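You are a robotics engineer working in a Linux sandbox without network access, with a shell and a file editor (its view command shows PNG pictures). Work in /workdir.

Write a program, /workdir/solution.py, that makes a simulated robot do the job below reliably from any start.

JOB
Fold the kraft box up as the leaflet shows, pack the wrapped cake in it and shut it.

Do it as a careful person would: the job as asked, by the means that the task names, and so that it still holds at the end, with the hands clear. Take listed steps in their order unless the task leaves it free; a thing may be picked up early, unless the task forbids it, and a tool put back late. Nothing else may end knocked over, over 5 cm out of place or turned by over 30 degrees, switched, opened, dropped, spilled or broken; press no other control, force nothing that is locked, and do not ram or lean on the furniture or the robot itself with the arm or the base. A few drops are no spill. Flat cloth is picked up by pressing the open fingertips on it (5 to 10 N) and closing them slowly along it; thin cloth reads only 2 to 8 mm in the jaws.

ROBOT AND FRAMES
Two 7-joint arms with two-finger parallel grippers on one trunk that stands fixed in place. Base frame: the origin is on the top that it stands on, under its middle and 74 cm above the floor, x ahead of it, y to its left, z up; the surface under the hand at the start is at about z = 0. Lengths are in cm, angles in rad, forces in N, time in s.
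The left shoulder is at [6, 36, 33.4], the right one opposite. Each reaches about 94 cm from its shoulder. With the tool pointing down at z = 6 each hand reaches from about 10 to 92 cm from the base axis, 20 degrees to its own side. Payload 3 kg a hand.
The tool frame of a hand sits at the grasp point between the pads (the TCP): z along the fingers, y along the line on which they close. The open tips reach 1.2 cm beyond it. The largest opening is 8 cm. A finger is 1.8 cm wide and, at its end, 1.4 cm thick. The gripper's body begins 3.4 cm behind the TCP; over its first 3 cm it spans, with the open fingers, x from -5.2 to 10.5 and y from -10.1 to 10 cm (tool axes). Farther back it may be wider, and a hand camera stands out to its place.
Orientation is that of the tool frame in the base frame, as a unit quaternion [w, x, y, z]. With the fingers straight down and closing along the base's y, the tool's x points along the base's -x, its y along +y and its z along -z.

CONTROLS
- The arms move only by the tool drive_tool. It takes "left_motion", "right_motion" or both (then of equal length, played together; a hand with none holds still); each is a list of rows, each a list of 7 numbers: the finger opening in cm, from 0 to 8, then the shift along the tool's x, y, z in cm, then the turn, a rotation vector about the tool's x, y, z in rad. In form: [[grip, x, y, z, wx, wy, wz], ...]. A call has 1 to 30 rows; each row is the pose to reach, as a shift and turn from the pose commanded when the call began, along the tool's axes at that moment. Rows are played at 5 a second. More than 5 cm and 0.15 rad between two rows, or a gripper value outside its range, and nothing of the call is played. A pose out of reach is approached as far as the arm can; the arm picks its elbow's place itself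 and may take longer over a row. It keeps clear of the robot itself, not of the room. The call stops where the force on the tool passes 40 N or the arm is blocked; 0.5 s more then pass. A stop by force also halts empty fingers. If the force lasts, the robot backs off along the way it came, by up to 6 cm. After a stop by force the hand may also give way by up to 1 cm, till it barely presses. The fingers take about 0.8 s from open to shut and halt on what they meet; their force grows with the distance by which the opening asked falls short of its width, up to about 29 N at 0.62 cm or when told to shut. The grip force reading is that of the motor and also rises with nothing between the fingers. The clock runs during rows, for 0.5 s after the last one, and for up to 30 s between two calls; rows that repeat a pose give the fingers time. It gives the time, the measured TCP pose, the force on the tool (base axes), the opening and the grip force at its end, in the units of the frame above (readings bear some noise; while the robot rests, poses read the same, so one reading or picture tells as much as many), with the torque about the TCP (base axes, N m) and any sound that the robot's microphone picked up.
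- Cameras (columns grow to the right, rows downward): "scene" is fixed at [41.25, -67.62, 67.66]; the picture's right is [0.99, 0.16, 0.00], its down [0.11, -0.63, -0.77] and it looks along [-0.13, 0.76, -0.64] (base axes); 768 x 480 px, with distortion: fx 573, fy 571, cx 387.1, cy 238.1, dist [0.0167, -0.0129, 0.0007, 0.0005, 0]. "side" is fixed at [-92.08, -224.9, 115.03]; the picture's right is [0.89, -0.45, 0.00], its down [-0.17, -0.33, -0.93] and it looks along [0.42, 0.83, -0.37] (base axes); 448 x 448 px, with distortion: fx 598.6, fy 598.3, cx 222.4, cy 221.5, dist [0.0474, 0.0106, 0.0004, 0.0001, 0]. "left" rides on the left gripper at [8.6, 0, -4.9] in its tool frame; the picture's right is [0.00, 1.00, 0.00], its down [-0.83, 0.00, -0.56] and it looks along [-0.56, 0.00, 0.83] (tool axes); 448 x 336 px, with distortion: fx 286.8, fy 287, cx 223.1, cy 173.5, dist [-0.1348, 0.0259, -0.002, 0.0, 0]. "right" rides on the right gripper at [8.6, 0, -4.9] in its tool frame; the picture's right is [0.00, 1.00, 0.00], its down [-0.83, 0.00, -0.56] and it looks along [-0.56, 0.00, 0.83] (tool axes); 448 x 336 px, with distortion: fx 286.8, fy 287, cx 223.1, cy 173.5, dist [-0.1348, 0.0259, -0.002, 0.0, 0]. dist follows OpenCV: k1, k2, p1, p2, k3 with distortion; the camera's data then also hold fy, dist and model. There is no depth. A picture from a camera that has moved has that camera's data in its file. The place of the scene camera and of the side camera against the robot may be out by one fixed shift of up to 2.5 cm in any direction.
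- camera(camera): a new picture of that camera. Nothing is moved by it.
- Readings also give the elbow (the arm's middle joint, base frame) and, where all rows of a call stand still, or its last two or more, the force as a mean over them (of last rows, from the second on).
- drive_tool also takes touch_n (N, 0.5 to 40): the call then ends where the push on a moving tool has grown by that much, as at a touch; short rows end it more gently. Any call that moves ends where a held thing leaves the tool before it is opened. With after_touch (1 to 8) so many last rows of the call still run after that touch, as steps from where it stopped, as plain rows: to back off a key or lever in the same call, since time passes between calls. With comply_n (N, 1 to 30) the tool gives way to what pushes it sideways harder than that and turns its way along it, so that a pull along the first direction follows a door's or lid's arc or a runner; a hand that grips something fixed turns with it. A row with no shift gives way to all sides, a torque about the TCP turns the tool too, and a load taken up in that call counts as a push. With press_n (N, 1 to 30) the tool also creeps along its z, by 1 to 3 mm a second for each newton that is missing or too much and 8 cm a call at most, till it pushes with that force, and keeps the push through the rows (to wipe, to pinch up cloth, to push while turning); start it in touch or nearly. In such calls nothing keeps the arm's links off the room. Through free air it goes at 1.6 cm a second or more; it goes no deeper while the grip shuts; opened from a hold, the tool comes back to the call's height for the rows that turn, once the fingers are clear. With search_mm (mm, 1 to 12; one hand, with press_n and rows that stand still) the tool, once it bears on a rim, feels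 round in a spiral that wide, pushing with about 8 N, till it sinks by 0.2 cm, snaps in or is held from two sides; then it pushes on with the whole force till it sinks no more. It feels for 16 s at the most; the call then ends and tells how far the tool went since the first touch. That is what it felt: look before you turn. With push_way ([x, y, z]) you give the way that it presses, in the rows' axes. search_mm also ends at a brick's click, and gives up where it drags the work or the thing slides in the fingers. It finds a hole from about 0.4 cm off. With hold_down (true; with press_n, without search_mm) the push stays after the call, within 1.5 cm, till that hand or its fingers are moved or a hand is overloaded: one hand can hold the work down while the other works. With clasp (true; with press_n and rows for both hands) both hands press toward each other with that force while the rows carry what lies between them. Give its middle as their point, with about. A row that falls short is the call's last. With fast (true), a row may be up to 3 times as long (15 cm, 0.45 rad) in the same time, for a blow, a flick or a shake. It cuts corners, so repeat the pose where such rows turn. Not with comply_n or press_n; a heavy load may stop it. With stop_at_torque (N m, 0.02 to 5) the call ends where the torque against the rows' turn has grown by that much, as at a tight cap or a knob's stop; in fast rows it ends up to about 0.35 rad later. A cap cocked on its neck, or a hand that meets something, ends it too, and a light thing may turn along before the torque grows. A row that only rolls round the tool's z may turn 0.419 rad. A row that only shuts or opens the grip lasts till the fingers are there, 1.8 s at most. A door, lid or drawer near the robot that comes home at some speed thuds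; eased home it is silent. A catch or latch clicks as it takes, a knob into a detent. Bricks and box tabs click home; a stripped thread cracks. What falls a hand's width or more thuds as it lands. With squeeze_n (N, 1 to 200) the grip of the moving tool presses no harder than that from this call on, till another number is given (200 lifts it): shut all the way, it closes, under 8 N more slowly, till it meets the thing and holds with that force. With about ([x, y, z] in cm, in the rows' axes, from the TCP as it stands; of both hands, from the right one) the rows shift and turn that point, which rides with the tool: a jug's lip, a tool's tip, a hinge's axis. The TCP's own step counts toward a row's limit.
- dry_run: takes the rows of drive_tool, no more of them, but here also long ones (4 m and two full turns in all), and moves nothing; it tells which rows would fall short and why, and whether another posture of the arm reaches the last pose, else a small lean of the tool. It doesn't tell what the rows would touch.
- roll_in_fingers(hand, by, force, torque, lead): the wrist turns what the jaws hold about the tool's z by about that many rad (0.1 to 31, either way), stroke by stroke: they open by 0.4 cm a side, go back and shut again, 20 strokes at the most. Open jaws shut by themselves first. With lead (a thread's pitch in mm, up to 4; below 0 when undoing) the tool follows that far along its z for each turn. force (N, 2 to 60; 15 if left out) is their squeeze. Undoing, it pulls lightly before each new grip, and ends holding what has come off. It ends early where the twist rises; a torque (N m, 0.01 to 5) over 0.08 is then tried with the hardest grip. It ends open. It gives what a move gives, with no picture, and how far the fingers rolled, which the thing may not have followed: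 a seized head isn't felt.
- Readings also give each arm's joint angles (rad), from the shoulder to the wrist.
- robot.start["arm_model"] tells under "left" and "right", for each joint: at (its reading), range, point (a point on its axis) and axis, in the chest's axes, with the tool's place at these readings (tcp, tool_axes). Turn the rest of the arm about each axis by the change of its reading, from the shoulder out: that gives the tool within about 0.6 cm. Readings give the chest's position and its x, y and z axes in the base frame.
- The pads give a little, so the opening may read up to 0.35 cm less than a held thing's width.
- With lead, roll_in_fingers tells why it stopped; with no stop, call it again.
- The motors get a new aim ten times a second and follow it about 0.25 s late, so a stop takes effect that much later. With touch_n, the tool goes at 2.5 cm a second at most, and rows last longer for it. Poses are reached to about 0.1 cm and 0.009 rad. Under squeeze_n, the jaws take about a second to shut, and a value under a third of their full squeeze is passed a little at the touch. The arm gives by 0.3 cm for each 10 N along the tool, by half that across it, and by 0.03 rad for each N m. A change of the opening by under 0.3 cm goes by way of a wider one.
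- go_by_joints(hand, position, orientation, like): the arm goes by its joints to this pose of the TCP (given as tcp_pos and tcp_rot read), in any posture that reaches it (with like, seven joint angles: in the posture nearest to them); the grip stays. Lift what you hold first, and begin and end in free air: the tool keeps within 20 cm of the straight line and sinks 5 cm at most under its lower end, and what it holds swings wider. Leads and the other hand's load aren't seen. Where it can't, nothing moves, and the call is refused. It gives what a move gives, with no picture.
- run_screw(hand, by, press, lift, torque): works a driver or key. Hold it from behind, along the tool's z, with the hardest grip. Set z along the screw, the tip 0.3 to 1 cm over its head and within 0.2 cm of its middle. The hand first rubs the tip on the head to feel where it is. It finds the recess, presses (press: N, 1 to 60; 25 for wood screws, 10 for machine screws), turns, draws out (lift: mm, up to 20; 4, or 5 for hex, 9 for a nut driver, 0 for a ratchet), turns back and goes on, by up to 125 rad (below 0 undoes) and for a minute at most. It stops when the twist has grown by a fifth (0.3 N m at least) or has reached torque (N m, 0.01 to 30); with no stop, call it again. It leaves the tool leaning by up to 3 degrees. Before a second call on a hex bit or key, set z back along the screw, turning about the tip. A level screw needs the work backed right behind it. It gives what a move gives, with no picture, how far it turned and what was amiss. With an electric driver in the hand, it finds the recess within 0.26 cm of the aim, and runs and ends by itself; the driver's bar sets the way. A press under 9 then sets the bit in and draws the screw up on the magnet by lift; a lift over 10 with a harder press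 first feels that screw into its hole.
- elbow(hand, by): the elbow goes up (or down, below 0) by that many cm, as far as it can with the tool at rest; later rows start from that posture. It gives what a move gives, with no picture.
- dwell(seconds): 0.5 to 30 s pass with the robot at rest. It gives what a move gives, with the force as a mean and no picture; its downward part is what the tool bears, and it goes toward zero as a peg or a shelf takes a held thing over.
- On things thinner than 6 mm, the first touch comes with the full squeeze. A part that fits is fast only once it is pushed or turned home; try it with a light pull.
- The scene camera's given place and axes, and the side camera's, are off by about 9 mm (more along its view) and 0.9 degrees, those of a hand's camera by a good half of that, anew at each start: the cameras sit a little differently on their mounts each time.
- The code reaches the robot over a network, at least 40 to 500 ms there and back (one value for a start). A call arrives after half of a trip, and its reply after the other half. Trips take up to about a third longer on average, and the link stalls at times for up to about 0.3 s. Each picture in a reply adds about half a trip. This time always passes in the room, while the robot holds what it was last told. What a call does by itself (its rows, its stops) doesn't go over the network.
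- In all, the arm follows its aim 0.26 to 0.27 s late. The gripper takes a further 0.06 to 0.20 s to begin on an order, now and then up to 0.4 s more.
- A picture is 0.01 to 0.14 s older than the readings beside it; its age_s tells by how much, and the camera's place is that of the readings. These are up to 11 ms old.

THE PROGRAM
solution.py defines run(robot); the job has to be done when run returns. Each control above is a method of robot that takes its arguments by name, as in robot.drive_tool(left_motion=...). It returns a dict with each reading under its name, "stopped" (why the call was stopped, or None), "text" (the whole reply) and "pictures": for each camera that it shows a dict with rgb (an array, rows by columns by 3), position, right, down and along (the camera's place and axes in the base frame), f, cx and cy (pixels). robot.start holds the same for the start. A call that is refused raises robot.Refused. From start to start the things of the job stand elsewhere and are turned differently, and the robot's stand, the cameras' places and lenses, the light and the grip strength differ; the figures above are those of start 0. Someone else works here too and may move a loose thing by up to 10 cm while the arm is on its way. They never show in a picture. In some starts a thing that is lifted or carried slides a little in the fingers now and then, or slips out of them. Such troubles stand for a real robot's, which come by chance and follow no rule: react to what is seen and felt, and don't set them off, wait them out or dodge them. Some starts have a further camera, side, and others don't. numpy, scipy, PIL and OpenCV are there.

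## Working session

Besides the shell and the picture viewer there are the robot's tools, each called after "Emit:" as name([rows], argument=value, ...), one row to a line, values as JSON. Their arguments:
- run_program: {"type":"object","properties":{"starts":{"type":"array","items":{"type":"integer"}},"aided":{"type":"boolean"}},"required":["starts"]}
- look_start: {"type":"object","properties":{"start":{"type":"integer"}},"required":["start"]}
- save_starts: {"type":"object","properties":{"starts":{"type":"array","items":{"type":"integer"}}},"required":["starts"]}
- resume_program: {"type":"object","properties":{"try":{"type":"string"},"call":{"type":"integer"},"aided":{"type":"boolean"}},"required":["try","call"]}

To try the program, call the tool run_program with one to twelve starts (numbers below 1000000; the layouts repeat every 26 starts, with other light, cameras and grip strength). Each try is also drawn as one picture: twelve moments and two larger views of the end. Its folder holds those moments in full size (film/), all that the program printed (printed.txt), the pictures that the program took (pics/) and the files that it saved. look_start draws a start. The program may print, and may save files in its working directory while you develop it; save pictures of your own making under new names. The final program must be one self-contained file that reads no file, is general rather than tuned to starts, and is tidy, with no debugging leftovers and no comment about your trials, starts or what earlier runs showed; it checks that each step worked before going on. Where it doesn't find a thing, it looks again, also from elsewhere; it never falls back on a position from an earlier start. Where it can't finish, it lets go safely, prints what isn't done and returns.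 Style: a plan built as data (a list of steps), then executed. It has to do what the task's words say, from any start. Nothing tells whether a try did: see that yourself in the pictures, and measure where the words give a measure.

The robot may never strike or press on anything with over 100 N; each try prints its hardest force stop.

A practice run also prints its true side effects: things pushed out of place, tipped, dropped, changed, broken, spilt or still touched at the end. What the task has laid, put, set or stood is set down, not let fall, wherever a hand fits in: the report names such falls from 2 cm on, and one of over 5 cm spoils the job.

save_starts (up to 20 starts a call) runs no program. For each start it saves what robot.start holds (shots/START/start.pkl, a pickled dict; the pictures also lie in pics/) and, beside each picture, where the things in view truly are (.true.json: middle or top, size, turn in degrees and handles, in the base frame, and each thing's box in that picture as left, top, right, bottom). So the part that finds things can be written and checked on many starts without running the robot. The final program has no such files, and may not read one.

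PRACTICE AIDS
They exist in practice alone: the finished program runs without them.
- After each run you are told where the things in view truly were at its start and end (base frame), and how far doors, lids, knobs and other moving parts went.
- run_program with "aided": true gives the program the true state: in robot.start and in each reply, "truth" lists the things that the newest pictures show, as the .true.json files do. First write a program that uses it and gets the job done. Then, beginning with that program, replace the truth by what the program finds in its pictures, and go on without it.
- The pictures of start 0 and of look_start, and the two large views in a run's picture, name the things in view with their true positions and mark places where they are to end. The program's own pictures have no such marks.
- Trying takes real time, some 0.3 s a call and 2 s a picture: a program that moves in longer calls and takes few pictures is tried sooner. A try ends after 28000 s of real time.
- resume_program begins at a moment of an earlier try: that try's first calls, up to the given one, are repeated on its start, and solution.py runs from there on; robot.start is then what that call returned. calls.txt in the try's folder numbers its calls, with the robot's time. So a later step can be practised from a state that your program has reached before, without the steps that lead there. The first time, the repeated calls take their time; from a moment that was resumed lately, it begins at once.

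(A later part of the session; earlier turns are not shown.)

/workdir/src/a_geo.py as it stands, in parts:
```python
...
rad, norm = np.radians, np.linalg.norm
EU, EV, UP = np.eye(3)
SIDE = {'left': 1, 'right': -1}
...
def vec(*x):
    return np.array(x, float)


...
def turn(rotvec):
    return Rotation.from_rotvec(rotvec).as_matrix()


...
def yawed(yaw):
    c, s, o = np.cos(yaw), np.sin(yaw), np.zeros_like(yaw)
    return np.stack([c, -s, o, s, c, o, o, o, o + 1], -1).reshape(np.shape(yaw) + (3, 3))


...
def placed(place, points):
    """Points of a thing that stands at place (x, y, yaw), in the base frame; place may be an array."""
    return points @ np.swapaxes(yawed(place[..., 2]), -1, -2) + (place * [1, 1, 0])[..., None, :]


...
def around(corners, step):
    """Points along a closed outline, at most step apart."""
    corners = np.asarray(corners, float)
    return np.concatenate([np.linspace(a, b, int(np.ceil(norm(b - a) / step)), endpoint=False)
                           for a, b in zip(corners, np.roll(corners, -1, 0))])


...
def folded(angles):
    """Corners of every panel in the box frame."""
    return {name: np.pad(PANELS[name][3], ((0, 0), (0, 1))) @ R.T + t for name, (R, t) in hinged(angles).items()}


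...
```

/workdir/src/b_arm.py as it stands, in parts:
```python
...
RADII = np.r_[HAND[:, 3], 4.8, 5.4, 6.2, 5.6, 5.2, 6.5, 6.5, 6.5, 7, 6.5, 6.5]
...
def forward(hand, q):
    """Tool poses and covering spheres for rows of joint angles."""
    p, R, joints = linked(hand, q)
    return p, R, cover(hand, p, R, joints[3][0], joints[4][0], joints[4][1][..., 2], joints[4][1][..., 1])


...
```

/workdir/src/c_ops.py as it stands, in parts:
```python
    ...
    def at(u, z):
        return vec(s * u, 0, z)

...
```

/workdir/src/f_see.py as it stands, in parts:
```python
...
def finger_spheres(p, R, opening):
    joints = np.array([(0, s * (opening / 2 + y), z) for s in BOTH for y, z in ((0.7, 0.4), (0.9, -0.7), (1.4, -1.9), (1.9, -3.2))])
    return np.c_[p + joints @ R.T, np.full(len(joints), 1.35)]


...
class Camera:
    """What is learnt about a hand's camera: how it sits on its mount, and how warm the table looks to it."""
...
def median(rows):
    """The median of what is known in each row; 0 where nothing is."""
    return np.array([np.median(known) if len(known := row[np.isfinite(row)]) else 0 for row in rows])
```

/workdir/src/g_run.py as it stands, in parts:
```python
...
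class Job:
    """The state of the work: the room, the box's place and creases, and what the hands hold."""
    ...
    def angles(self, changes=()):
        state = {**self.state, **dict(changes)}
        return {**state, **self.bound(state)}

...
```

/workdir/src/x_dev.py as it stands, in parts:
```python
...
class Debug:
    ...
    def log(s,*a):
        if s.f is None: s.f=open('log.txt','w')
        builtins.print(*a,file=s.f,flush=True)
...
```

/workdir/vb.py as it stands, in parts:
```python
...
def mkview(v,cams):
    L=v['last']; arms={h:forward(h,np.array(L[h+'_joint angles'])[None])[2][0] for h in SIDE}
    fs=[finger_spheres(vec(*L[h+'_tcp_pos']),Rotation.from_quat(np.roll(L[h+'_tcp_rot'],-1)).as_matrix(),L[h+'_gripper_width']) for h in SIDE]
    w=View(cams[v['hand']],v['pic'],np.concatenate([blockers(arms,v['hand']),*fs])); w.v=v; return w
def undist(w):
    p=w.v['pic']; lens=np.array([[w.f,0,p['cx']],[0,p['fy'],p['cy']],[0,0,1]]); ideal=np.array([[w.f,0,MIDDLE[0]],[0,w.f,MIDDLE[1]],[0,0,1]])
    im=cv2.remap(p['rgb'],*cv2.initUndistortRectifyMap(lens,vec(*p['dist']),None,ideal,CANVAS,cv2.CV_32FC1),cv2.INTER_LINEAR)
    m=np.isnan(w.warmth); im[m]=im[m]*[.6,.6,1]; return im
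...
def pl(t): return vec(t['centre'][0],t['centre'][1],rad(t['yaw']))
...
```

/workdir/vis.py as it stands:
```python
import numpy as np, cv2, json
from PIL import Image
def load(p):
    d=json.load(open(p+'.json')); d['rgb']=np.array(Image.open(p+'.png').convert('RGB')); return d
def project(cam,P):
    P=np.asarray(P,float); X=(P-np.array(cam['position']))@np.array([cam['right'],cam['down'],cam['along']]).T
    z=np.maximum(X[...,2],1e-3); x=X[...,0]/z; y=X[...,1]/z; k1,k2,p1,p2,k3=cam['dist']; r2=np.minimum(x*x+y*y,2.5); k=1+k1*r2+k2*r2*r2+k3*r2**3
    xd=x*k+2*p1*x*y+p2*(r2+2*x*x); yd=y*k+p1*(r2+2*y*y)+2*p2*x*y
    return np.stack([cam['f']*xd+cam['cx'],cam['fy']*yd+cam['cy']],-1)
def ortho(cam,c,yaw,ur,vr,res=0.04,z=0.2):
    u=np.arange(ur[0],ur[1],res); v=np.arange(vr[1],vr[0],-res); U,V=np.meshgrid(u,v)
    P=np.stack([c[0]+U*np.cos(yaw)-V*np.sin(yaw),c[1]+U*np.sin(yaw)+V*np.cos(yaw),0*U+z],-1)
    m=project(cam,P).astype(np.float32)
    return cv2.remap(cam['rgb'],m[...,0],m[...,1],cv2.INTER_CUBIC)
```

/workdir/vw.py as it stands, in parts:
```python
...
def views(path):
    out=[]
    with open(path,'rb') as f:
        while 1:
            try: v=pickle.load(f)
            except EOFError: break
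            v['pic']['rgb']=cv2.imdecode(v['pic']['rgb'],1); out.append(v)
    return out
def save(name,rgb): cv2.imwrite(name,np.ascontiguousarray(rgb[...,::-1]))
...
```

```bash
cd /workdir && cat src/x_dev.py lg.sh sm.py vb.py v4.py; ls runs/069_start66 runs/069_start66/pics | head -70
```

```text
import builtins, pickle
SHORT={'front wall':'F','back wall':'B','left front ear':'lfe','right front ear':'rfe','left back ear':'lbe','right back ear':'rbe','left outer wall':'lo','left wall top':'lt','left inner wall':'li','right outer wall':'ro','right wall top':'rt','right inner wall':'ri','lid':'L','left lid wing':'lw','right lid wing':'rw','tuck flap':'T'}
class Stop(Exception): pass
class Debug:
    def __init__(s): s.cheat=False; s.fails=0; s.patience=5; s.f=None; s.T={}; s.fresh={}; s.n=0; s.pics=True; s.M=[]; s.CK={}; s.step=0; s.Q=[]; s.V=[]; s.tag=''
    def log(s,*a):
        if s.f is None: s.f=open('log.txt','w')
        builtins.print(*a,file=s.f,flush=True)
    def reply(s,r,count=1):
        s.n+=count
        if 'left_tcp_pos' in r: s.Q=s.Q[-1:]+[{h:list(r[h+'_joint angles']) for h in SIDE}]
        tr=r.get('truth') or []
        s.fresh={x['name']:x for x in (tr['things'] if isinstance(tr,dict) else tr)}; s.T.update(s.fresh)
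        for l in r.get('text','').split('\n'):
            if l and 'as much as was asked' not in l and not l.startswith(('left_','right_','chest','time_s','right joints','left joints','truth','picture','stops so','hardest press','taken')): s.log('   !!',l[:200])
    def motion(s,rig,m,o):
        if rig.last['stopped'] and 'touch' not in rig.last['stopped'] or 'out of reach' in rig.last['text']: s.log('   ??',s.gaps(s.Q[-1]))
        s.M.append((s.n,s.Q,m,o)); pickle.dump(s.M,open('motions.pkl','wb'))
    def mark(s,job,mid=None):
        d={k:v for k,v in job.__dict__.items() if k not in('rig','room','cameras')}
        s.CK[s.n]=pickle.dumps((d,{h:c.__dict__ for h,c in job.cameras.items()},job.rig.clicks,job.rig.aim,job.room.__dict__,s.step,mid)); pickle.dump(s.CK,open('ck.pkl','wb'))
    def gaps(s,q):
        A={h:forward(h,np.array(q[h])[None])[2][0] for h in SIDE}
        d=norm(A['left'][:,None]-A['right'],axis=-1)-RADII[:,None]-RADII; i,j=np.unravel_index(d.argmin(),d.shape); out='arms %.1f %d/%d'%(d.min(),i,j)
        for h in SIDE:
            g=(body_gap(A[h],SIDE[h])-RADII)[:-2]; out+=' | %s body %.1f #%d at %s q %s'%(h[0],g.min(),g.argmin(),A[h][g.argmin()].round(),np.round(q[h],2))
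        return out
    def truth_angles(s): return {NAME[SHORT[n[10:]]]:x['now'] for n,x in s.fresh.items() if n[10:] in SHORT}
    def err(s,p):
        if 'kraft box' not in s.fresh: return None
        t=true_place(s.T); return np.r_[(yawed(t[2]).T@(p-t))[:2],np.degrees(wrap(p[2]-t[2]))].round(2)
    def fits(s,job,fits,best):
        s.log('    fits',s.tag,*['%s%.2f/%.2f'%('*'*(f is best),f['score'],f['agreement']) for f in fits],'sd %.2f'%best['spread'],'err',s.err(best['place']),
              ' '.join('%s%+.0f'%(KEY[n],best['angles'][n]-a) for n,a in s.truth_angles().items() if abs(best['angles'][n]-a)>6))
    def judge(s,job,tag,found):
        if tag=='calib': s.log('    calib %.2f'%found['agreement'],s.err(job.place))
        if s.cheat and 'kraft box' in s.fresh:
            job.place=true_place(s.T)
            for n,a in s.truth_angles().items():
                if n in job.state and (n in('front','back','lid','tuck') and not job.held or n[0] in('front ear','back ear') and job.state[n]<65): job.state[n]=round(a)
    def room(s,job):
        r=job.room; s.log('room',r.low.round(),r.high.round(),np.round(r.edges),{k:(p*[1,1,57.3]).round(1).tolist() for k,(p,_) in r.things.items()})
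    def cake(s,p,q):
        t=s.fresh.get('wrapped cake'); s.log('    cake %.2f'%q,t and np.r_[p[:2]-t['centre'][:2],(np.degrees(p[2])-t['yaw']+90)%180-90].round(2))
    def failed(s,job,t):
        s.log('FAILED',t); s.fails+=1
        if s.fails>s.patience: raise Stop()
    def view(s,job,hand,picture,tag=None):
        s.V.append(dict(n=s.n,step=s.step,tag=tag or s.tag,hand=hand,pic={k:(cv2.imencode('.png',v)[1] if k=='rgb' else v) for k,v in picture.items()},last={k:v for k,v in job.rig.last.items() if k.startswith(('left_','right_'))},fresh=dict(s.fresh),T=dict(s.T),place=job.place,state=dict(job.state),held=job.held,angles=job.angles(),cams={h:dict(c.__dict__) for h,c in job.cameras.items()}))
        with open('views.pkl','ab') as f: pickle.dump(s.V.pop(),f)
    def angles(s): return ' '.join('%s=%.0f'%(SHORT[n[10:]],x['now']) for n,x in sorted(s.fresh.items()) if n[10:] in SHORT and abs(x['now'])>0.7)
    def state(s,job,tag,h=None):
        h=h or (job.held[0] if job.held else 'left'); Z=yawed(job.place[2]).T; g=job.rig; e=s.err(job.place)
        b=s.fresh.get('kraft box')
        s.log('%3d %-6s'%(s.n,tag),h[0],(Z@(g.measured(h)[0]-job.place*[1,1,0])).round(1),'F',(Z@g.reading(h,'contact_force')).round(0),'g=%.2f'%g.measured(h)[2],'|',s.angles(),('box %s t%s'%(e.round(1),b.get('tilt')) if b else ''),'t=%.0f'%g.last['time_s'],'q3',*['%.2f'%g.reading(k,'joint angles')[2] for k in SIDE],'gap %.1f'%arm_gap(*[posture(k,*g.measured(k)[:2])[2] for k in SIDE]),'real %.1f'%arm_gap(*[g.spheres(k) for k in SIDE]),'dev',*['%.1f'%norm(g.spheres(k)-posture(k,*g.measured(k)[:2])[2],axis=1).max() for k in SIDE])
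    def look(s,job,h=None):
        if s.pics:
            for c in ([h] if h else ['scene']): job.rig.call('camera',camera=c)
            if not h: s.log('  ALL',' '.join('%s=%.0f'%(SHORT[n[10:]],x['now']) for n,x in sorted(s.T.items()) if n[10:] in SHORT and abs(x['now'])>0.7))
DEBUG=Debug()
def true_place(T):
    t=T['kraft box']; c=vec(*t['centre'][:2],0); yaw=rad(t['yaw']); best=0
    for n,at in (('lid',None),('tuck flap',None),('back wall',(0,HALF_V)),('front wall',(0,-HALF_V))):
        x=T.get('kraft box '+n)
        if x and at is None and abs(x['pivot'][2]-0.1)<0.06 and n in [k[10:] for k in DEBUG.fresh]:
            d=vec(*x['pivot'])-c
            if norm(d)>best: best=norm(d); y2=np.arctan2(d[1],d[0])-np.pi/2
    if best and abs(wrap(y2-yaw))<0.02: yaw=y2
    return c+yaw*UP
NAME={'F':'front','B':'back','L':'lid','T':'tuck',**{a+b:(n,s) for a,s in (('l',-1),('r',1)) for b,n in (('fe','front ear'),('be','back ear'),('w','wing'),('o','outer'),('t','top'),('i','inner'))}}
KEY={v:k for k,v in NAME.items()}
#!/bin/bash
# lg.sh run:start range
sed -n "$2p" runs/${1/:/_start}/log.txt | grep -v "   travel " | sed 's/np.float64//g; s/np.int64//g; s/  */ /g; s/\([0-9]\)\.\([] ]\)/\1\2/g; s/ t=[0-9]*//; s/ t0 / /; s/hand out of reach, approached as far as the arm can//' | python3 -c "
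import sys,re
last={}
for l in sys.stdin:
    l=l.rstrip()
    if '|' in l and ' q3 ' in l:
        a,b=l.split('|',1); bx=b[b.index('box'):] if 'box' in b else b[b.index('q3'):]
        d=dict(re.findall(r'(\w+)=(-?\d+)',b)); ch=' '.join(k+'='+v for k,v in d.items() if abs(int(v)-int(last.get(k,0)))>2)
        for k,v in d.items():
            if abs(int(v)-int(last.get(k,0)))>2: last[k]=v
        l=a+'| '+ch+' '+(bx if '$3' else re.sub(' ?q3.*','',bx))
    print(l[:230])
"
import sys,glob,re,os
# sm.py [run] : failures per start, with the lines before
n=sys.argv[1] if sys.argv[1:] else sorted(os.listdir('runs'))[-1][:3]; ctx=int(sys.argv[2]) if sys.argv[2:] else 1
for d in sorted(glob.glob('runs/%s_*'%n)):
    L=[re.sub(r' q3 .*| +(?= )|np.float64|np.int64','',l.rstrip()) for l in open(d+'/log.txt')]; step=''; print('##',d[9:],len(L),'lines')
    for i,l in enumerate(L):
        if l.startswith('CK'): step=l
        if l.startswith(('FAILED','GAVE','CRASH','DONE','EXCUSED')):
            print(' ',i+1,step,'>',l[:150])
            if l.startswith('CRASH'): print('     ',*L[-5:-1],sep='\n      ')
            elif l.startswith(('FAILED','GAVE UP ')) and l!='GAVE UP':
                for k in L[max(0,i-ctx):i]:
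                    if not k.startswith('FAILED'): print('       ',k[:190])
        elif '!!' in l and re.search('leant|struck|knock|thud|touch(ed|es)|moved by|Someone',l): print(' ',i+1,step,l[:150])
import sys,time,glob,warnings
from vw import *
warnings.simplefilter('ignore')
exec(''.join(open(f).read() for f in sorted(glob.glob('src/[a-x]_*.py'))).replace('def run(robot)','def _run(robot)'))
np.set_printoptions(suppress=True,precision=2,linewidth=170)
def mkview(v,cams):
    L=v['last']; arms={h:forward(h,np.array(L[h+'_joint angles'])[None])[2][0] for h in SIDE}
    fs=[finger_spheres(vec(*L[h+'_tcp_pos']),Rotation.from_quat(np.roll(L[h+'_tcp_rot'],-1)).as_matrix(),L[h+'_gripper_width']) for h in SIDE]
    w=View(cams[v['hand']],v['pic'],np.concatenate([blockers(arms,v['hand']),*fs])); w.v=v; return w
def undist(w):
    p=w.v['pic']; lens=np.array([[w.f,0,p['cx']],[0,p['fy'],p['cy']],[0,0,1]]); ideal=np.array([[w.f,0,MIDDLE[0]],[0,w.f,MIDDLE[1]],[0,0,1]])
    im=cv2.remap(p['rgb'],*cv2.initUndistortRectifyMap(lens,vec(*p['dist']),None,ideal,CANVAS,cv2.CV_32FC1),cv2.INTER_LINEAR)
    m=np.isnan(w.warmth); im[m]=im[m]*[.6,.6,1]; return im
def draw(w,polys,col=(0,0,255),im=None,k=1):
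    im=cv2.resize(undist(w),None,fx=k,fy=k,interpolation=cv2.INTER_CUBIC) if im is None else im
    for c in polys: cv2.polylines(im,[np.int32(np.clip((w.pixels(around(c,1))+.5)*k-.5,-1e4,1e4)*8)],True,col,1,cv2.LINE_AA,3)
    return im
def tplace(v):
    DEBUG.fresh=v['fresh']; return true_place(v['T'])
def pl(t): return vec(t['centre'][0],t['centre'][1],rad(t['yaw']))
D=vec(1,1,180/np.pi)
from vb import *
import pickle
L=pickle.load(open('lay.pkl','rb'))
DEBUG.log=lambda *a:print(*a,end='')
for d in sorted(glob.glob('runs/%s*/views.pkl'%sys.argv[1])):
    cams={h:Camera() for h in SIDE}; W=[mkview(v,cams) for v in views(d)]; S=[w for w in W if w.v['tag']=='survey']; C=[w for w in W if w.v['tag']=='calib']; K=[w for w in W if w.v['tag']=='cake']
    strip=np.array([(x,y,0) for x in range(0,25,2) for y in range(-64,65,2)])
    for h in SIDE: cams[h].table=np.nanpercentile([w.at(w.warmth,strip) for w in S if w.camera is cams[h]],35)
    t=time.time(); place,sc=search(S,card_pattern({}),vec(12,0,0),(24,36,np.pi),(3,3,rad(12)))
    place,q=calibrate(C,list(cams.values()),place); T=W[-1].v['T']
    e=lambda p,T,m=360:np.r_[(p-T)[:2],(np.degrees(p[2]-T[2])+m/2)%m-m/2]
    print(d.split('/')[1],'blank',e(place,tplace(W[-1].v)),'%.2f'%q,end=''); r=map_room(S,placed(place,card_points({}))); print(' t=%.1f'%(time.time()-t))
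    if r is None: continue
    print('    ',r.low,r.high,vec(*r.edges),'leaflet',r.things['leaflet'][0]*D,e(r.things['leaflet'][0],pl(T['box leaflet'])) if 'box leaflet' in T else '','tray',e(r.things['tray'][0],pl(T['wrapped cake']),180),[(p[:2],s[:2]) for k,(p,s) in r.things.items() if isinstance(k,int)].__repr__().replace('array',''))
    if K:
        g,s=search(K,CAKE_PATTERN,r.things['tray'][0],(12,12,np.pi/2),(1.5,1.5,rad(15))); c,q=fit_block(K,CAKE,[np.r_[g,.4]],0,1)
        print('     cake',e(g,pl(T['wrapped cake']),180),'%.2f'%s,e(c,pl(T['wrapped cake']),180),'%.2f'%q)
runs/069_start66:
calls.txt
film
film.png
log.txt
motions.pkl
pics
printed.txt
solution.py
views.pkl

runs/069_start66/pics:
000_left.json
000_left.png
000_right.json
000_right.png
000_scene.json
000_scene.png
000_side.json
000_side.png
007_left.json
007_left.png
014_left.json
014_left.png
019_left.json
019_left.png
022_left.json
022_left.png
029_right.json
029_right.png
034_right.json
034_right.png
039_right.json
039_right.png
043_right.json
043_right.png
050_left.json
050_left.png
054_left.json
054_left.png
056_left.json
056_left.png
060_left.json
060_left.png
067_right.json
067_right.png
071_right.json
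071_right.png
074_right.json
074_right.png
078_right.json
078_right.png
084_left.json
084_left.png
088_left.json
088_left.png
094_left.json
094_left.png
098_left.json
098_left.png
103_right.json
103_right.png
106_right.json
106_right.png
111_right.json
111_right.png
115_right.json
115_right.png
```

```bash
cd /workdir && grep -v travel runs/069_start66/log.txt; cat vw.py; cat > q30.py <<'E'
from vb import *
d=sys.argv[1]
cams={h:Camera() for h in SIDE}; W=[mkview(v,cams) for v in views(d+'/views.pkl')][:8]
ims=[undist(w) for w in W]
im=np.vstack([np.hstack(ims[:4]),np.hstack(ims[4:])]); from PIL import Image; Image.fromarray(im.astype(np.uint8)).resize((1600,608)).save('/tmp/a.png')
E
python3 q30.py runs/069_start66
```

```text
   refused go_by_joints it found no way there; nothing moved
   refused go_by_joints it found no way there; nothing moved
GAVE UP the blank, the tray and the leaflet were not all found
  ALL  cpu 8 t 168 calls 91
import pickle,glob,numpy as np,cv2
from vis import project
def views(path):
    out=[]
    with open(path,'rb') as f:
        while 1:
            try: v=pickle.load(f)
            except EOFError: break
            v['pic']['rgb']=cv2.imdecode(v['pic']['rgb'],1); out.append(v)
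    return out
def save(name,rgb): cv2.imwrite(name,np.ascontiguousarray(rgb[...,::-1]))
def sheet(ims,cols):
    h,w=ims[0].shape[:2]; ims=list(ims)+[0*ims[0]]*(-len(ims)%cols)
    return np.concatenate([np.concatenate(ims[i:i+cols],1) for i in range(0,len(ims),cols)])
```

View /tmp/a.png

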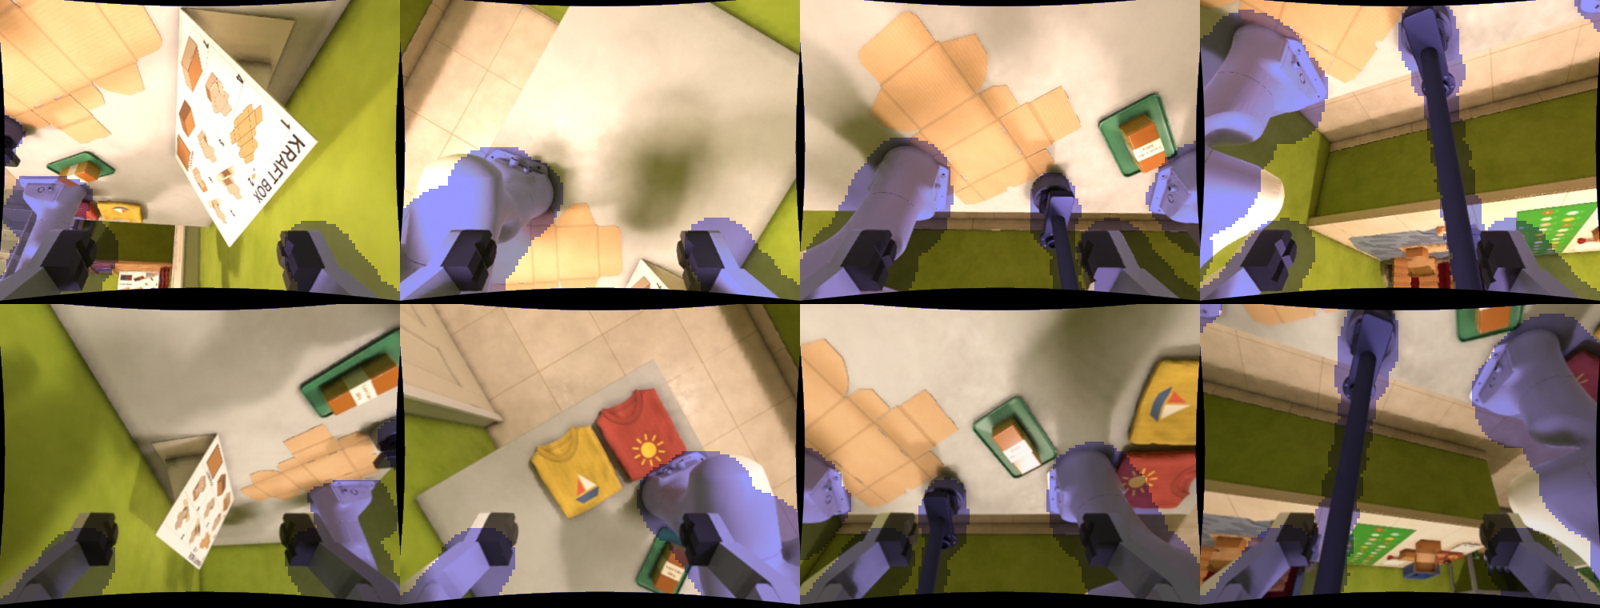

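```bash
cd /workdir && cat > q31.py <<'E'
from vb import *
for d in sorted(glob.glob('runs/06[679]_*/views.pkl')):
    cams={h:Camera() for h in SIDE}; V=views(d); W=[mkview(v,cams) for v in V if v['tag'] in('survey',)][:8]
    T={}
    for v in V[:8]: T.update(v['T'])
    if 'kraft box' not in T: continue
    place=pl(T['kraft box']); P=placed(place,np.concatenate([c.mean(0)+k*(around(c,1)-c.mean(0)) for c in folded({}).values() for k in (.8,.5,.2)]))
    G=np.array([(x,y,0) for x in range(0,25,1) for y in range(-44,45,1)]); G=G[(cKDTree(P).query(G)[0]>3)]
    if 'wrapped cake' in T: G=G[norm(G-vec(*T['wrapped cake']['centre']),axis=1)>14]
    out=d.split('/')[1]
    for h in SIDE:
        o=[]
        for X in (P,G):
            rows=[]
            for w in W:
                if w.v['hand']==h:
                    im=undist(w).astype(float); ok=np.isfinite(w.at(w.warmth,X)); rows.append(np.stack([w.at(im[...,i],X) for i in range(3)],-1)[ok])
            r=np.concatenate(rows)
            if len(r)<20: o.append('-'); continue
            b=r[r[:,1]>=np.percentile(r[:,1],60)]; m=np.median(b,0); o.append('%3d %3d %3d rg %.2f gb %.2f sat %2.0f%%'%(*m,np.log((m[0]+6)/(m[1]+6)),np.log((m[1]+6)/(m[2]+6)),100*(r[:,0]>250).mean()))
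        print(out,h[0],'card',o[0],'| table',o[1])
E
python3 q31.py | sort -k5 -n | awk 'NR%3==0 || $4>=245'
```

```text
067_start64 l card 206 154 101 rg 0.28 gb 0.40 sat  0% | table 191 176 151 rg 0.08 gb 0.15 sat  0%
066_start53 l card 201 158 110 rg 0.23 gb 0.35 sat  0% | table 198 188 170 rg 0.05 gb 0.10 sat  0%
067_start29 l card 208 161 111 rg 0.25 gb 0.36 sat  0% | table 205 193 174 rg 0.06 gb 0.10 sat  0%
067_start64 r card 204 163 114 rg 0.22 gb 0.34 sat  0% | table 177 173 157 rg 0.02 gb 0.09 sat  0%
069_start79 r card 203 166 118 rg 0.19 gb 0.33 sat  0% | table 192 189 174 rg 0.02 gb 0.08 sat  0%
066_start54 r card 209 172 121 rg 0.19 gb 0.34 sat  0% | table 196 195 177 rg 0.00 gb 0.09 sat  0%
066_start72 l card 220 174 117 rg 0.23 gb 0.38 sat  0% | table 199 192 165 rg 0.03 gb 0.15 sat  0%
069_start79 l card 234 176 120 rg 0.28 gb 0.37 sat  0% | table 227 203 178 rg 0.11 gb 0.13 sat  0%
069_start67 l card 232 180 121 rg 0.25 gb 0.38 sat  0% | table 205 194 167 rg 0.05 gb 0.15 sat  0%
069_start58 l card 219 182 135 rg 0.18 gb 0.29 sat  0% | table 201 202 188 rg -0.00 gb 0.07 sat  0%
069_start55 r card 227 183 133 rg 0.21 gb 0.31 sat  0% | table 208 202 191 rg 0.03 gb 0.05 sat  0%
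069_start52 l card 240 188 138 rg 0.24 gb 0.30 sat  5% | table 233 221 209 rg 0.05 gb 0.05 sat  1%
069_start71 r card 250 191 131 rg 0.26 gb 0.36 sat 20% | table 233 212 186 rg 0.09 gb 0.13 sat  0%
066_start54 l card 239 193 137 rg 0.21 gb 0.33 sat  0% | table 227 220 198 rg 0.03 gb 0.10 sat  0%
069_start56 r card 239 194 137 rg 0.20 gb 0.34 sat  0% | table 220 213 192 rg 0.03 gb 0.10 sat  0%
067_start33 r card 253 196 135 rg 0.25 gb 0.36 sat 26% | table 229 211 186 rg 0.08 gb 0.12 sat  0%
069_start56 l card 249 198 138 rg 0.22 gb 0.35 sat 15% | table 235 223 199 rg 0.05 gb 0.11 sat  0%
067_start34 r card 255 199 135 rg 0.24 gb 0.37 sat 55% | table 237 217 189 rg 0.09 gb 0.13 sat  0%
067_start44 r card 248 199 142 rg 0.21 gb 0.33 sat 16% | table 243 235 218 rg 0.03 gb 0.07 sat 10%
066_start61 l card 255 200 141 rg 0.24 gb 0.34 sat 45% | table 254 242 222 rg 0.05 gb 0.08 sat 29%
067_start41 r card 251 200 136 rg 0.22 gb 0.37 sat 22% | table 224 213 184 rg 0.05 gb 0.14 sat  0%
067_start61 l card 254 200 141 rg 0.23 gb 0.34 sat 44% | table 254 242 222 rg 0.05 gb 0.08 sat 28%
066_start61 r card 254 201 142 rg 0.23 gb 0.34 sat 29% | table 248 232 211 rg 0.07 gb 0.09 sat 15%
067_start61 r card 254 201 142 rg 0.23 gb 0.34 sat 29% | table 248 231 211 rg 0.07 gb 0.09 sat 15%
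066_start57 r card 254 202 143 rg 0.22 gb 0.33 sat 41% | table 245 227 201 rg 0.07 gb 0.12 sat 14%
067_start57 r card 254 202 143 rg 0.22 gb 0.33 sat 42% | table 245 226 200 rg 0.08 gb 0.12 sat 13%
066_start57 l card 245 203 151 rg 0.18 gb 0.29 sat 10% | table 234 228 213 rg 0.03 gb 0.07 sat  0%
067_start57 l card 245 203 151 rg 0.18 gb 0.29 sat 10% | table 234 228 213 rg 0.03 gb 0.07 sat  0%
069_start71 l card 254 204 148 rg 0.21 gb 0.31 sat 31% | table 229 220 205 rg 0.04 gb 0.07 sat  0%
069_start69 r card 249 208 153 rg 0.18 gb 0.30 sat 18% | table 230 227 211 rg 0.01 gb 0.07 sat  0%
069_start66 l card 255 226 153 rg 0.12 gb 0.38 sat 85% | table 255 241 212 rg 0.06 gb 0.12 sat 51%
069_start69 l card 255 231 175 rg 0.10 gb 0.27 sat 60% | table 236 241 229 rg -0.02 gb 0.05 sat  2%
```

```bash
cd /workdir && cat > q32.py <<'E'
import glob,re,ast,numpy as np
R=[]
for f in sorted(glob.glob('runs/06[679]_*/log.txt')):
    L=open(f).read().split('\n')
    for i,l in enumerate(L):
        m=re.match(r'\s+travel (\w+) (\d+) (.*)',l)
        if m:
            g=ast.literal_eval(m[3]); R.append((g[0][0],g[1][0],g[0][1],g[1][1],g[0][4],g[1][4],int(m[2]),'refused' in L[i+1],f[5:16],i+1))
A=np.array([r[:8] for r in R],float)
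for name,c in (('start body',0),('goal body',1),('start things',2),('goal things',3),('start other',4),('goal other',5)):
    print(name,*['<%.1f:%d/%d'%(b,A[(A[:,c]>=a)&(A[:,c]<b),7].sum(),((A[:,c]>=a)&(A[:,c]<b)).sum()) for a,b in zip([-9,0,.5,1,1.5,2,2.5,3,4],[0,.5,1,1.5,2,2.5,3,4,999])])
for r in R:
    if r[7]: print(r)
E
python3 q32.py | head -70; ./lg.sh 069:52 335,366 | cut -c1-200
```

```text
start body <0.0:0/7 <0.5:0/6 <1.0:0/8 <1.5:0/14 <2.0:3/28 <2.5:0/53 <3.0:1/45 <4.0:1/80 <999.0:36/2939
goal body <0.0:0/0 <0.5:0/4 <1.0:3/18 <1.5:21/39 <2.0:3/42 <2.5:0/45 <3.0:6/60 <4.0:0/101 <999.0:8/2871
start things <0.0:3/11 <0.5:0/7 <1.0:0/11 <1.5:0/3 <2.0:0/11 <2.5:0/57 <3.0:0/90 <4.0:5/143 <999.0:33/2847
goal things <0.0:0/0 <0.5:0/5 <1.0:15/17 <1.5:0/5 <2.0:0/4 <2.5:1/67 <3.0:0/93 <4.0:0/74 <999.0:25/2915
start other <0.0:0/1 <0.5:0/1 <1.0:0/0 <1.5:0/0 <2.0:0/1 <2.5:0/1 <3.0:0/9 <4.0:0/31 <999.0:41/3136
goal other <0.0:0/0 <0.5:0/0 <1.0:0/0 <1.5:0/0 <2.0:0/1 <2.5:0/3 <3.0:0/12 <4.0:0/41 <999.0:41/3123
(9.3, 28.3, 20.2, 9.0, 8.6, 8.6, 1, True, '066_start61', 289)
(9.3, 28.3, 20.2, 9.0, 8.6, 8.6, 1, True, '066_start61', 291)
(9.3, 28.3, 20.2, 9.0, 8.6, 8.6, 1, True, '066_start61', 293)
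(16.7, 2.5, 6.7, 15.0, 40.7, 33.9, 0, True, '066_start72', 81)
(16.1, 2.5, 16.3, 15.0, 42.5, 33.9, 1, True, '066_start72', 83)
(7.1, 2.5, 18.5, 15.0, 43.7, 33.9, 1, True, '066_start72', 85)
(1.8, 2.5, 17.7, 8.1, 32.8, 10.8, 1, True, '067_start34', 57)
(6.8, 2.5, 19.7, 8.1, 33.8, 10.8, 1, True, '067_start34', 59)
(10.1, 2.5, 17.0, 8.1, 15.0, 10.8, 1, True, '067_start34', 61)
(2.5, 7.2, 16.8, 19.7, 27.6, 16.1, 1, True, '067_start64', 344)
(29.1, 7.2, 10.2, 19.7, 19.6, 16.1, 1, True, '067_start64', 346)
(29.1, 7.2, 10.2, 19.7, 19.6, 16.1, 1, True, '067_start64', 348)
(16.8, 1.8, 6.7, 14.9, 40.9, 34.6, 0, True, '067_start72', 49)
(15.7, 1.8, 7.7, 14.9, 42.5, 34.6, 1, True, '067_start72', 51)
(12.4, 1.8, 8.9, 14.9, 44.0, 34.6, 1, True, '067_start72', 53)
(1.5, 1.3, -3.0, 0.7, 15.9, 14.2, 1, True, '069_start52', 358)
(4.1, 1.3, -1.5, 0.7, 17.0, 14.2, 1, True, '069_start52', 360)
(5.4, 1.3, -0.9, 0.7, 17.5, 14.2, 1, True, '069_start52', 362)
(4.8, 1.3, 3.5, 0.7, 15.7, 14.2, 0, True, '069_start52', 365)
(4.8, 1.3, 3.5, 0.7, 15.7, 14.2, 1, True, '069_start52', 367)
(5.2, 1.3, 5.2, 0.7, 15.4, 14.2, 1, True, '069_start52', 369)
(4.4, 1.3, 9.0, 0.7, 14.2, 14.2, 0, True, '069_start52', 372)
(4.4, 1.3, 9.0, 0.7, 14.2, 14.2, 1, True, '069_start52', 374)
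(3.7, 1.3, 3.4, 0.7, 15.5, 14.2, 1, True, '069_start52', 376)
(4.8, 1.3, 5.9, 0.7, 16.5, 14.2, 0, True, '069_start52', 379)
(4.8, 1.3, 5.9, 0.7, 16.5, 14.2, 1, True, '069_start52', 381)
(4.7, 1.3, 8.3, 0.7, 16.1, 14.2, 1, True, '069_start52', 383)
(4.0, 1.3, 11.2, 0.7, 15.8, 14.2, 0, True, '069_start52', 386)
(4.0, 1.3, 11.2, 0.7, 15.8, 14.2, 1, True, '069_start52', 388)
(16.5, 1.3, 13.2, 0.7, 17.3, 14.2, 1, True, '069_start52', 390)
(25.1, 16.8, 3.0, 7.3, 30.9, 40.9, 3, True, '069_start66', 17)
(15.7, 25.8, 3.5, 2.4, 41.3, 34.3, 1, True, '069_start66', 27)
(16.8, 0.6, 8.5, 22.5, 40.7, 13.8, 0, True, '069_start68', 39)
(25.4, 0.6, 13.6, 22.5, 38.9, 13.8, 1, True, '069_start68', 41)
(28.1, 0.6, 9.1, 22.5, 36.4, 13.8, 1, True, '069_start68', 43)
(16.8, 1.0, 8.5, 22.0, 40.8, 14.3, 0, True, '069_start68', 57)
(25.6, 1.0, 13.6, 22.0, 38.7, 14.3, 1, True, '069_start68', 59)
(1.6, 1.0, 21.1, 22.0, 14.8, 14.3, 1, True, '069_start68', 61)
(16.8, 1.3, 8.6, 21.6, 40.9, 14.6, 0, True, '069_start68', 79)
(25.5, 1.3, 13.5, 21.6, 38.9, 14.6, 1, True, '069_start68', 81)
(11.1, 1.3, 16.8, 21.6, 18.1, 14.6, 1, True, '069_start68', 83)
 tray 0.57 [ 21.5 -25.6 15.5]
 cake 0.91 [0.09 0.11 0.02]
 mend 2.3 bow 0.2 [ 0.23 -0.02 -0.23 -0.01 0.1 0.03 -0.07]
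392 slid r [-0 20.6 12.3] F [ 0 -1 -0] g=0.15 | B=86 lbe=90 li=92 lw=-13 lt=88 L=-84 rbe=90 ri=92 rw=-8 ro=90 rt=87 T=66 box [ 0.4 -0.2 -0.3]
 fits find 6.93/0.77 *6.93/0.77 sd 0.20 err [-0.15 0.29 -0.21] lw+13 rw+8
 room here 6.7
 tray 0.71 [ 21.8 -24.7 12.1]
 cake 0.88 [0.03 0.12 0.15]
shift cake left (0, -1, 18, 0) [ 37.5 -25 32.15204591]
pick 1.4 left (0, -1, 18, 0) [5.29580921]
 cake 0.72 [0.01 0.07 0.2 ]
407 cake l [28.6 7 4.4] F [-0 0 -0] g=5.61 | F=85 L=-87 rfe=90 T=56 box [-0.2 0.3 -0.2]
 !! left : row 1 (row 1: the arm would meet the robot's body; short by 1.0 cm and 0.0 rad)
 ?? arms 16.9 19/30 | l body 1.5 #10 at [ 14 -25 10] q [ 1.25 0.65 0.05 2.1 -0.11 0.09 -3.1 ] | r body 16.8 #28 at [-12 -28 60] q [-0.43 -0.89 0 2.75 -0 1.28 -0.43]
FAILED a hand was stopped on its way
 refused go_by_joints it found no way there; nothing moved
 refused go_by_joints it found no way there; nothing moved
 refused go_by_joints it found no way there; nothing moved
FAILED the robot refuses the way for an arm
 refused go_by_joints it found no way there; nothing moved
```

```bash
cd /workdir && ./lg.sh 069:68 372,416 | cut -c1-180; ./lg.sh 069:68 128,146 | cut -c1-180
```

```text
 pull [0.8 0.8 0 ] grip 2.0
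446 click r [ 8.2 -0.2 4.2] F [1 1 0] g=0.67 | B=85 F=84 lbe=76 lfe=80 lw=-4 L=-65 rbe=90 rfe=90 ri=92 ro=90 rt=88 T=55 box [0.2 0 0.4] t1
447 go r [ 8.5 0 13.7] F [ 0 0 -1] g=2.97 |  box [ 0.2 -0.1 0.4] t1
448 go l [-0.3 20.5 12.3] F [ 1 -0 1] g=0.17 | L=-83 T=66 box [0.2 0.1 0.4] t1
 fits find *5.60/0.91 4.61/0.71 4.42/0.71 4.58/0.72 4.97/0.70 5.46/0.87 sd 0.22 err [ 0.09 -0.06 -0.2 ]
CK 451 roll_side {'tuck': 55, 'front': 85, ('front ear', 1): 90, ('front ear', -1): 81, 'back': 85, 'lid': -85, ('back ear', -1): 81, ('back ear', 1): 90, ('outer', 1): 90, ('top',
== right ((0, 0, -1), -1, 1) spare 1.8 [(('left', ('tuck', 0, 0, -1)), array([ 37., -22., -58]))]
 tray 0.63 [ 21.2 -29.7 14.2]
 cake 0.89 [-0.01 0.03 -0.51]
 mend 6.7 bow 1.0 [ 0.48 -0.09 -0.5 -0.01 0.29 0.03 -0.2 ]
460 slid l [ 0.1 20.5 12.2] F [ 0 1 -1] g=0.17 |  box [-0.1 0.1 0.8] t1
460 slid l [ 0.1 20.5 12.2] F [ 0 1 -1] g=0.17 |  box [-0.1 0.1 0.8] t1
 fits find *5.30/0.94 sd 0.18 err [0.08 0.06 0.13]
 room here 1.7
463 go l [ 2.8 19.2 17.9] F [ 1 -1 0] g=0.17 | L=-65 T=54 box [-0.2 -0.1 -0.9] t11
466 travel r [-23.7 -0 12 ] F [ 0 -0 -0] g=7.97 | lbe=61 box [-0.2 -0.1 -0.9] t11
469 settle r [-21.7 0 7.5] F [-0 0 0] g=7.97 |  box [-0.2 -0.1 -0.9] t11
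470 go r [-18.3 0 4.7] F [ 1 -0 -0] g=7.97 |  box [-0.2 -0.1 -0.9] t11
471 go r [-16.4 -0 9.6] F [-1 -0 -1] g=7.98 | li=14 lo=13 T=60 box [-0.2 0.8 -0.9] t5
472 go r [-14 -0.1 11.7] F [-1 -1 -1] g=7.98 | T=63 box [-0.2 1.2 -0.9] t7
473 go r [-11.5 -0.1 13.4] F [0 0 0] g=7.00 | li=-1 lo=-2 T=56 box [ 0.1 0.1 -0.9] t1
474 go r [-8.6 -0.1 14 ] F [-0 -0 0] g=5.98 |  box [ 0.1 0.1 -0.9] t1
475 go r [-5.5 -0 13.4] F [ 0 1 -0] g=4.99 |  box [0.1 0.1 0.1] t1
476 go r [-3.5 -0.1 11.8] F [ 0 -0 -0] g=3.98 |  box [ 0.1 0.1 -0.9] t1
477 wait r [-3.5 -0.1 11.8] F [0 0 0] g=3.98 |  box [0.1 0.1 0.1] t1
478 go r [-23.5 -0 7.8] F [0 0 1] g=6.94 |  box [0.1 0.1 0.1] t1
479 go r [-18.9 -0.1 8.3] F [-0 -0 0] g=6.94 |  box [0.1 0.1 0.1] t1
480 go r [-15.5 -0.1 9 ] F [ 0 0 -1] g=6.94 |  box [0.1 0.1 0.1] t1
481 go r [-12.4 0 8.8] F [ 0 -1 -0] g=6.94 |  box [0.1 0.1 0.1] t1
482 go r [-9 -0 8.5] F [-0 -0 1] g=5.64 |  box [0.1 0.1 0.1] t1
483 go r [-7.5 -0 7.5] F [ 1 -1 -1] g=5.26 |  box [0.1 0.1 0.1] t1
484 go r [-7 -0 5.9] F [ 0 -1 0] g=4.45 |  box [ 0.1 0.1 -0.9] t1
485 go r [-7.4 -0 4.8] F [-0 -0 -0] g=2.80 |  box [ 0 -0 -0.9]
486 go r [-7.8 -0 4.4] F [-0 0 -0] g=1.58 | lfe=77 box [ 0.1 0.1 -0.9] t1
487 squeezed r [-8.3 -0 4.6] F [-1 0 0] g=0.00 |  box [ 0.1 0.1 -0.9] t1
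FAILED the side wall is not between the fingers
 fits find 4.42/0.84 *4.51/0.82 3.60/0.64 3.61/0.64 3.69/0.74 sd 0.39 err [-0.53 0.3 -0.23] lbe+19 lo+18 lt-25
CK 494 roll_side {'tuck': 55, 'front': 83, ('front ear', 1): 90, ('front ear', -1): 81, 'back': 87, 'lid': -88, ('back ear', -1): 81, ('back ear', 1): 90, ('outer', 1): 90, ('top',
== left ((0, 0, 1), -1, -1) spare 1.8 [(('left', ('front', -1, 30, 1)), array([ 26., -4., -109])), (('right', ('tuck', 0, 0, 1)), array([ 24., -4., 231]))]
 room here 2.0
 fits glance *14.59/0.60 sd 0.40 err [-0.06 -0.05 -0.31]
 fits find *5.52/0.96 sd 0.16 err [-0.1 0.04 -0.11]
179 enter l [6 5.2 8.7] F [0 0 0] g=3.97 | T=62 box [-0.1 0 -0.1]
 ?? arms 44.3 25/23 | l body 11.7 #19 at [29 24 21] q [ 0.25 0.4 0.46 2.64 2.31 0.47 -0.02] | r body 16.8 #28 at [-12 -28 60] q [-0.43 -0.89 -0 2.75 0 1.28 -0.43]
182 press l [6.1 5.3 1.7] F [-4 2 21] g=3.97 |  box [-0.1 0 -0.1]
 fits glance *6.05/0.87 sd 0.30 err [ 0.02 -0.03 -0.69]
185 enter r [ 5.8 -14.9 8.2] F [-1 -0 0] g=0.00 |  box [ 0 -0 -0.7]
 !! stopped in row 2 (right hand): the force on the tool passed its limit at 40 N (the readings are from after the stop); the commanded pose is now the measured one
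 ?? arms 10.2 15/12 | l body 11.7 #19 at [29 24 21] q [ 0.25 0.4 0.46 2.64 2.31 0.48 -0.03] | r body 10.8 #21 at [ 25 -19 22] q [ 0.75 0.33 -0.01 2.83 -0.04 -0.02 -0.85]
FAILED a hand was stopped on its way
 fits find *4.51/0.93 4.46/0.93 sd 0.21 err [-0.02 -0.02 -0.25]
```

```bash
cd /workdir && grep -n "travel" runs/069_start68/log.txt | sed -n '/^38[0-9]/p'; sed -n '184,188p;462,468p' runs/069_start68/calls.txt | cut -c1-330; cat > q33.py <<'E'
from vb import *
import pickle
M=pickle.load(open(glob.glob('runs/%s*/motions.pkl'%sys.argv[1].replace(':','_start'))[0],'rb'))
for n,Q,m,o in M:
    if int(sys.argv[2])<=n<=int(sys.argv[3]):
        for k,rows in m.items():
            h=k[:-7]; print(n,h,o,len(rows),np.round(rows[-1],2),*[(forward(h,np.array([q[h]]))[0][0].round(2),np.round(q[h],2)) for q in Q])
E
python3 q33.py 069:68 186 188; python3 q33.py 069:68 463 468
```

```text
380:   travel right 0 [[18.7, 15.5, 22.9, 30.6, 11.0, 12.0], [12.4, 17.2, 19.2, 26.0, 18.1, 12.0]]
383:   travel right 0 [[12.4, 17.2, 19.2, 26.0, 18.1, 12.0], [16.8, 8.5, 37.2, 34.7, 38.0, 12.0]]
387:   travel right 0 [[16.8, 8.4, 28.9, 34.8, 25.6, 12.0], [17.5, 12.6, 18.5, 26.0, 14.6, 12.0]]
184 349.6 s drive_tool
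185 349.6 s camera
186 351.1 s drive_tool
187 352.1 s drive_tool
188 353.0 s drive_tool
462 883.0 s camera
463 884.6 s drive_tool
464 887.6 s go_by_joints
465 890.1 s go_by_joints
466 892.8 s go_by_joints
467 894.0 s drive_tool
468 895.1 s drive_tool
186 right {} 3 [ 0.    0.14 -0.24  6.3  -0.    0.01  0.  ] (array([ 31.08, -12.75,   8.19]), array([ 0.63,  0.03,  0.11,  2.9 ,  0.01,  0.2 , -0.88])) (array([ 31.28, -12.72,   1.96]), array([ 0.76,  0.3 , -0.02,  2.84, -0.04, -0.  , -0.84]))
187 right {} 2 [ 0.    0.03 -0.09  0.   -0.   -0.01  0.  ] (array([ 31.28, -12.72,   1.96]), array([ 0.76,  0.3 , -0.02,  2.84, -0.04, -0.  , -0.84])) (array([ 31.31, -12.68,   1.9 ]), array([ 0.72,  0.31,  0.02,  2.83, -0.04,  0.01, -0.86]))
188 right {} 2 [0.   0.07 0.01 0.   0.01 0.   0.  ] (array([ 31.31, -12.68,   1.9 ]), array([ 0.72,  0.31,  0.02,  2.83, -0.04,  0.01, -0.86])) (array([ 31.36, -12.87,   1.92]), array([ 0.73,  0.31,  0.  ,  2.84, -0.04, -0.01, -0.85]))
463 left {} 4 [ 0.   -2.99 -3.31 -4.8  -0.12  0.17 -0.06] (array([ 53.89, -11.68,  12.11]), array([ 0.62,  0.72,  0.1 ,  1.57,  0.35,  1.01, -0.53])) (array([ 54.43, -14.98,  17.86]), array([ 0.73,  0.8 ,  0.04,  1.24,  0.18,  1.34, -0.29]))
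467 right {} 3 [ 8.    0.03 -0.47  4.89 -0.    0.   -0.  ] (array([24.35, -2.27, 12.06]), array([ 1.6 ,  0.12, -0.38,  2.54, -0.47,  0.88, -2.1 ])) (array([25.46, -3.88,  7.65]), array([ 1.61,  0.23, -0.44,  2.58, -0.5 ,  0.73, -2.08]))
468 right {} 2 [ 8.   -0.12  0.    0.06  0.   -0.01  0.  ] (array([25.46, -3.88,  7.65]), array([ 1.61,  0.23, -0.44,  2.58, -0.5 ,  0.73, -2.08])) (array([25.34, -4.11,  7.49]), array([ 1.61,  0.24, -0.43,  2.58, -0.48,  0.74, -2.09]))
```

```bash
cd /workdir && sed -n 389,393p runs/069_start68/log.txt | cut -c1-250; cat > q34.py <<'E'
from vb import *
import pickle
C=pickle.load(open('runs/069_start68/ck.pkl','rb')); d=pickle.loads(C[463])[0]
job=Job.__new__(Job); job.__dict__.update(d)
V=views('runs/069_start68/views.pkl'); v=[v for v in V if v['n']<=463][-1]
a=np.array(v['last']['right_joint angles']); b=vec(1.6,0.12,-0.38,2.54,-0.47,0.88,-2.1)
ang=job.angles(); F=folded(ang); ear=around(F['back ear',-1],.5)
R=turn(rad(11)*EV); at=11*EU; rolled_=at+(ear-at)@R.T
for q in np.linspace(a,b,21):
    p,Rr,S=forward('right',q[None]); S=np.r_[S[0],finger_spheres(p[0],Rr[0],8)[:,:3]]; r=np.r_[RADII,[1.35]*8]
    g=[(cKDTree(placed(job.place,e)).query(S)[0]-r) for e in (ear,rolled_)]
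    print(((p[0]-job.place*[1,1,0])@yawed(job.place[2])).round(1),['%.1f #%d'%(x.min(),x.argmin()) for x in g])
E
python3 q34.py
```

```text
   room here 1.7
463 go     l [ 2.8 19.2 17.9] F [ 1. -1.  0.] g=0.17 | B=85 F=84 lbe=76 lfe=80 lw=-4 L=-65 rbe=90 rfe=90 ri=92 rw=-1 ro=90 rt=87 T=54 box [-0.2 -0.1 -0.9] t11 t=885 q3 0.04 -0.12 gap 9.4 real 9.6 dev 0.1 0.5
   travel right 2 [[17.5, 12.8, 18.6, 26.1, 8.6, 12.0], [7.4, 17.1, 8.9, 8.3, 5.2, 12.0]]
466 travel r [-23.7  -0.   12. ] F [ 0. -0. -0.] g=7.97 | B=85 lbe=61 lfe=80 li=1 lw=-4 L=-64 rbe=90 ri=92 rw=-1 ro=90 rt=87 T=54 box [-0.2 -0.1 -0.9] t11 t=893 q3 0.04 -0.38 gap 6.1 real 6.2 dev 0.1 0.4
469 settle r [-21.7   0.    7.5] F [-0.  0.  0.] g=7.97 | B=85 F=84 lbe=61 lfe=80 li=1 lw=-4 L=-64 rbe=90 ri=92 rw=-1 rt=87 T=54 box [-0.2 -0.1 -0.9] t11 t=896 q3 0.04 -0.43 gap 10.2 real 10.2 dev 0.1 1.1
[13.2 -0.9 27.3] ['28.2 #31', '24.7 #31']
[11.5 -0.  26.5] ['26.7 #31', '23.0 #0']
[ 9.8  0.8 25.6] ['24.8 #35', '21.0 #0']
[ 8.1  1.5 24.8] ['22.5 #35', '18.8 #35']
[ 6.3  2.2 23.9] ['20.3 #35', '16.5 #35']
[ 4.4  2.7 23.1] ['18.1 #35', '14.3 #35']
[ 2.6  3.2 22.3] ['16.0 #35', '12.2 #35']
[ 0.7  3.6 21.5] ['14.1 #35', '10.1 #35']
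[-1.2  3.9 20.7] ['12.2 #35', '8.3 #35']
[-3.1  4.1 19.9] ['10.6 #35', '6.8 #35']
[-5.   4.2 19.1] ['9.3 #35', '5.8 #35']
[-6.9  4.2 18.4] ['8.5 #35', '5.6 #35']
[-8.8  4.1 17.6] ['8.2 #35', '5.4 #0']
[-10.7   3.9  16.9] ['8.3 #0', '5.4 #0']
[-12.7   3.7  16.2] ['8.1 #0', '5.8 #31']
[-14.6   3.3  15.5] ['8.4 #0', '5.9 #31']
[-16.5   2.9  14.8] ['8.6 #31', '6.4 #31']
[-18.4   2.4  14.1] ['8.9 #31', '7.3 #31']
[-20.3   1.7  13.4] ['9.6 #31', '8.5 #31']
[-22.1   1.   12.8] ['10.6 #31', '9.9 #31']
[-24.    0.2  12.2] ['11.8 #31', '11.4 #31']
```

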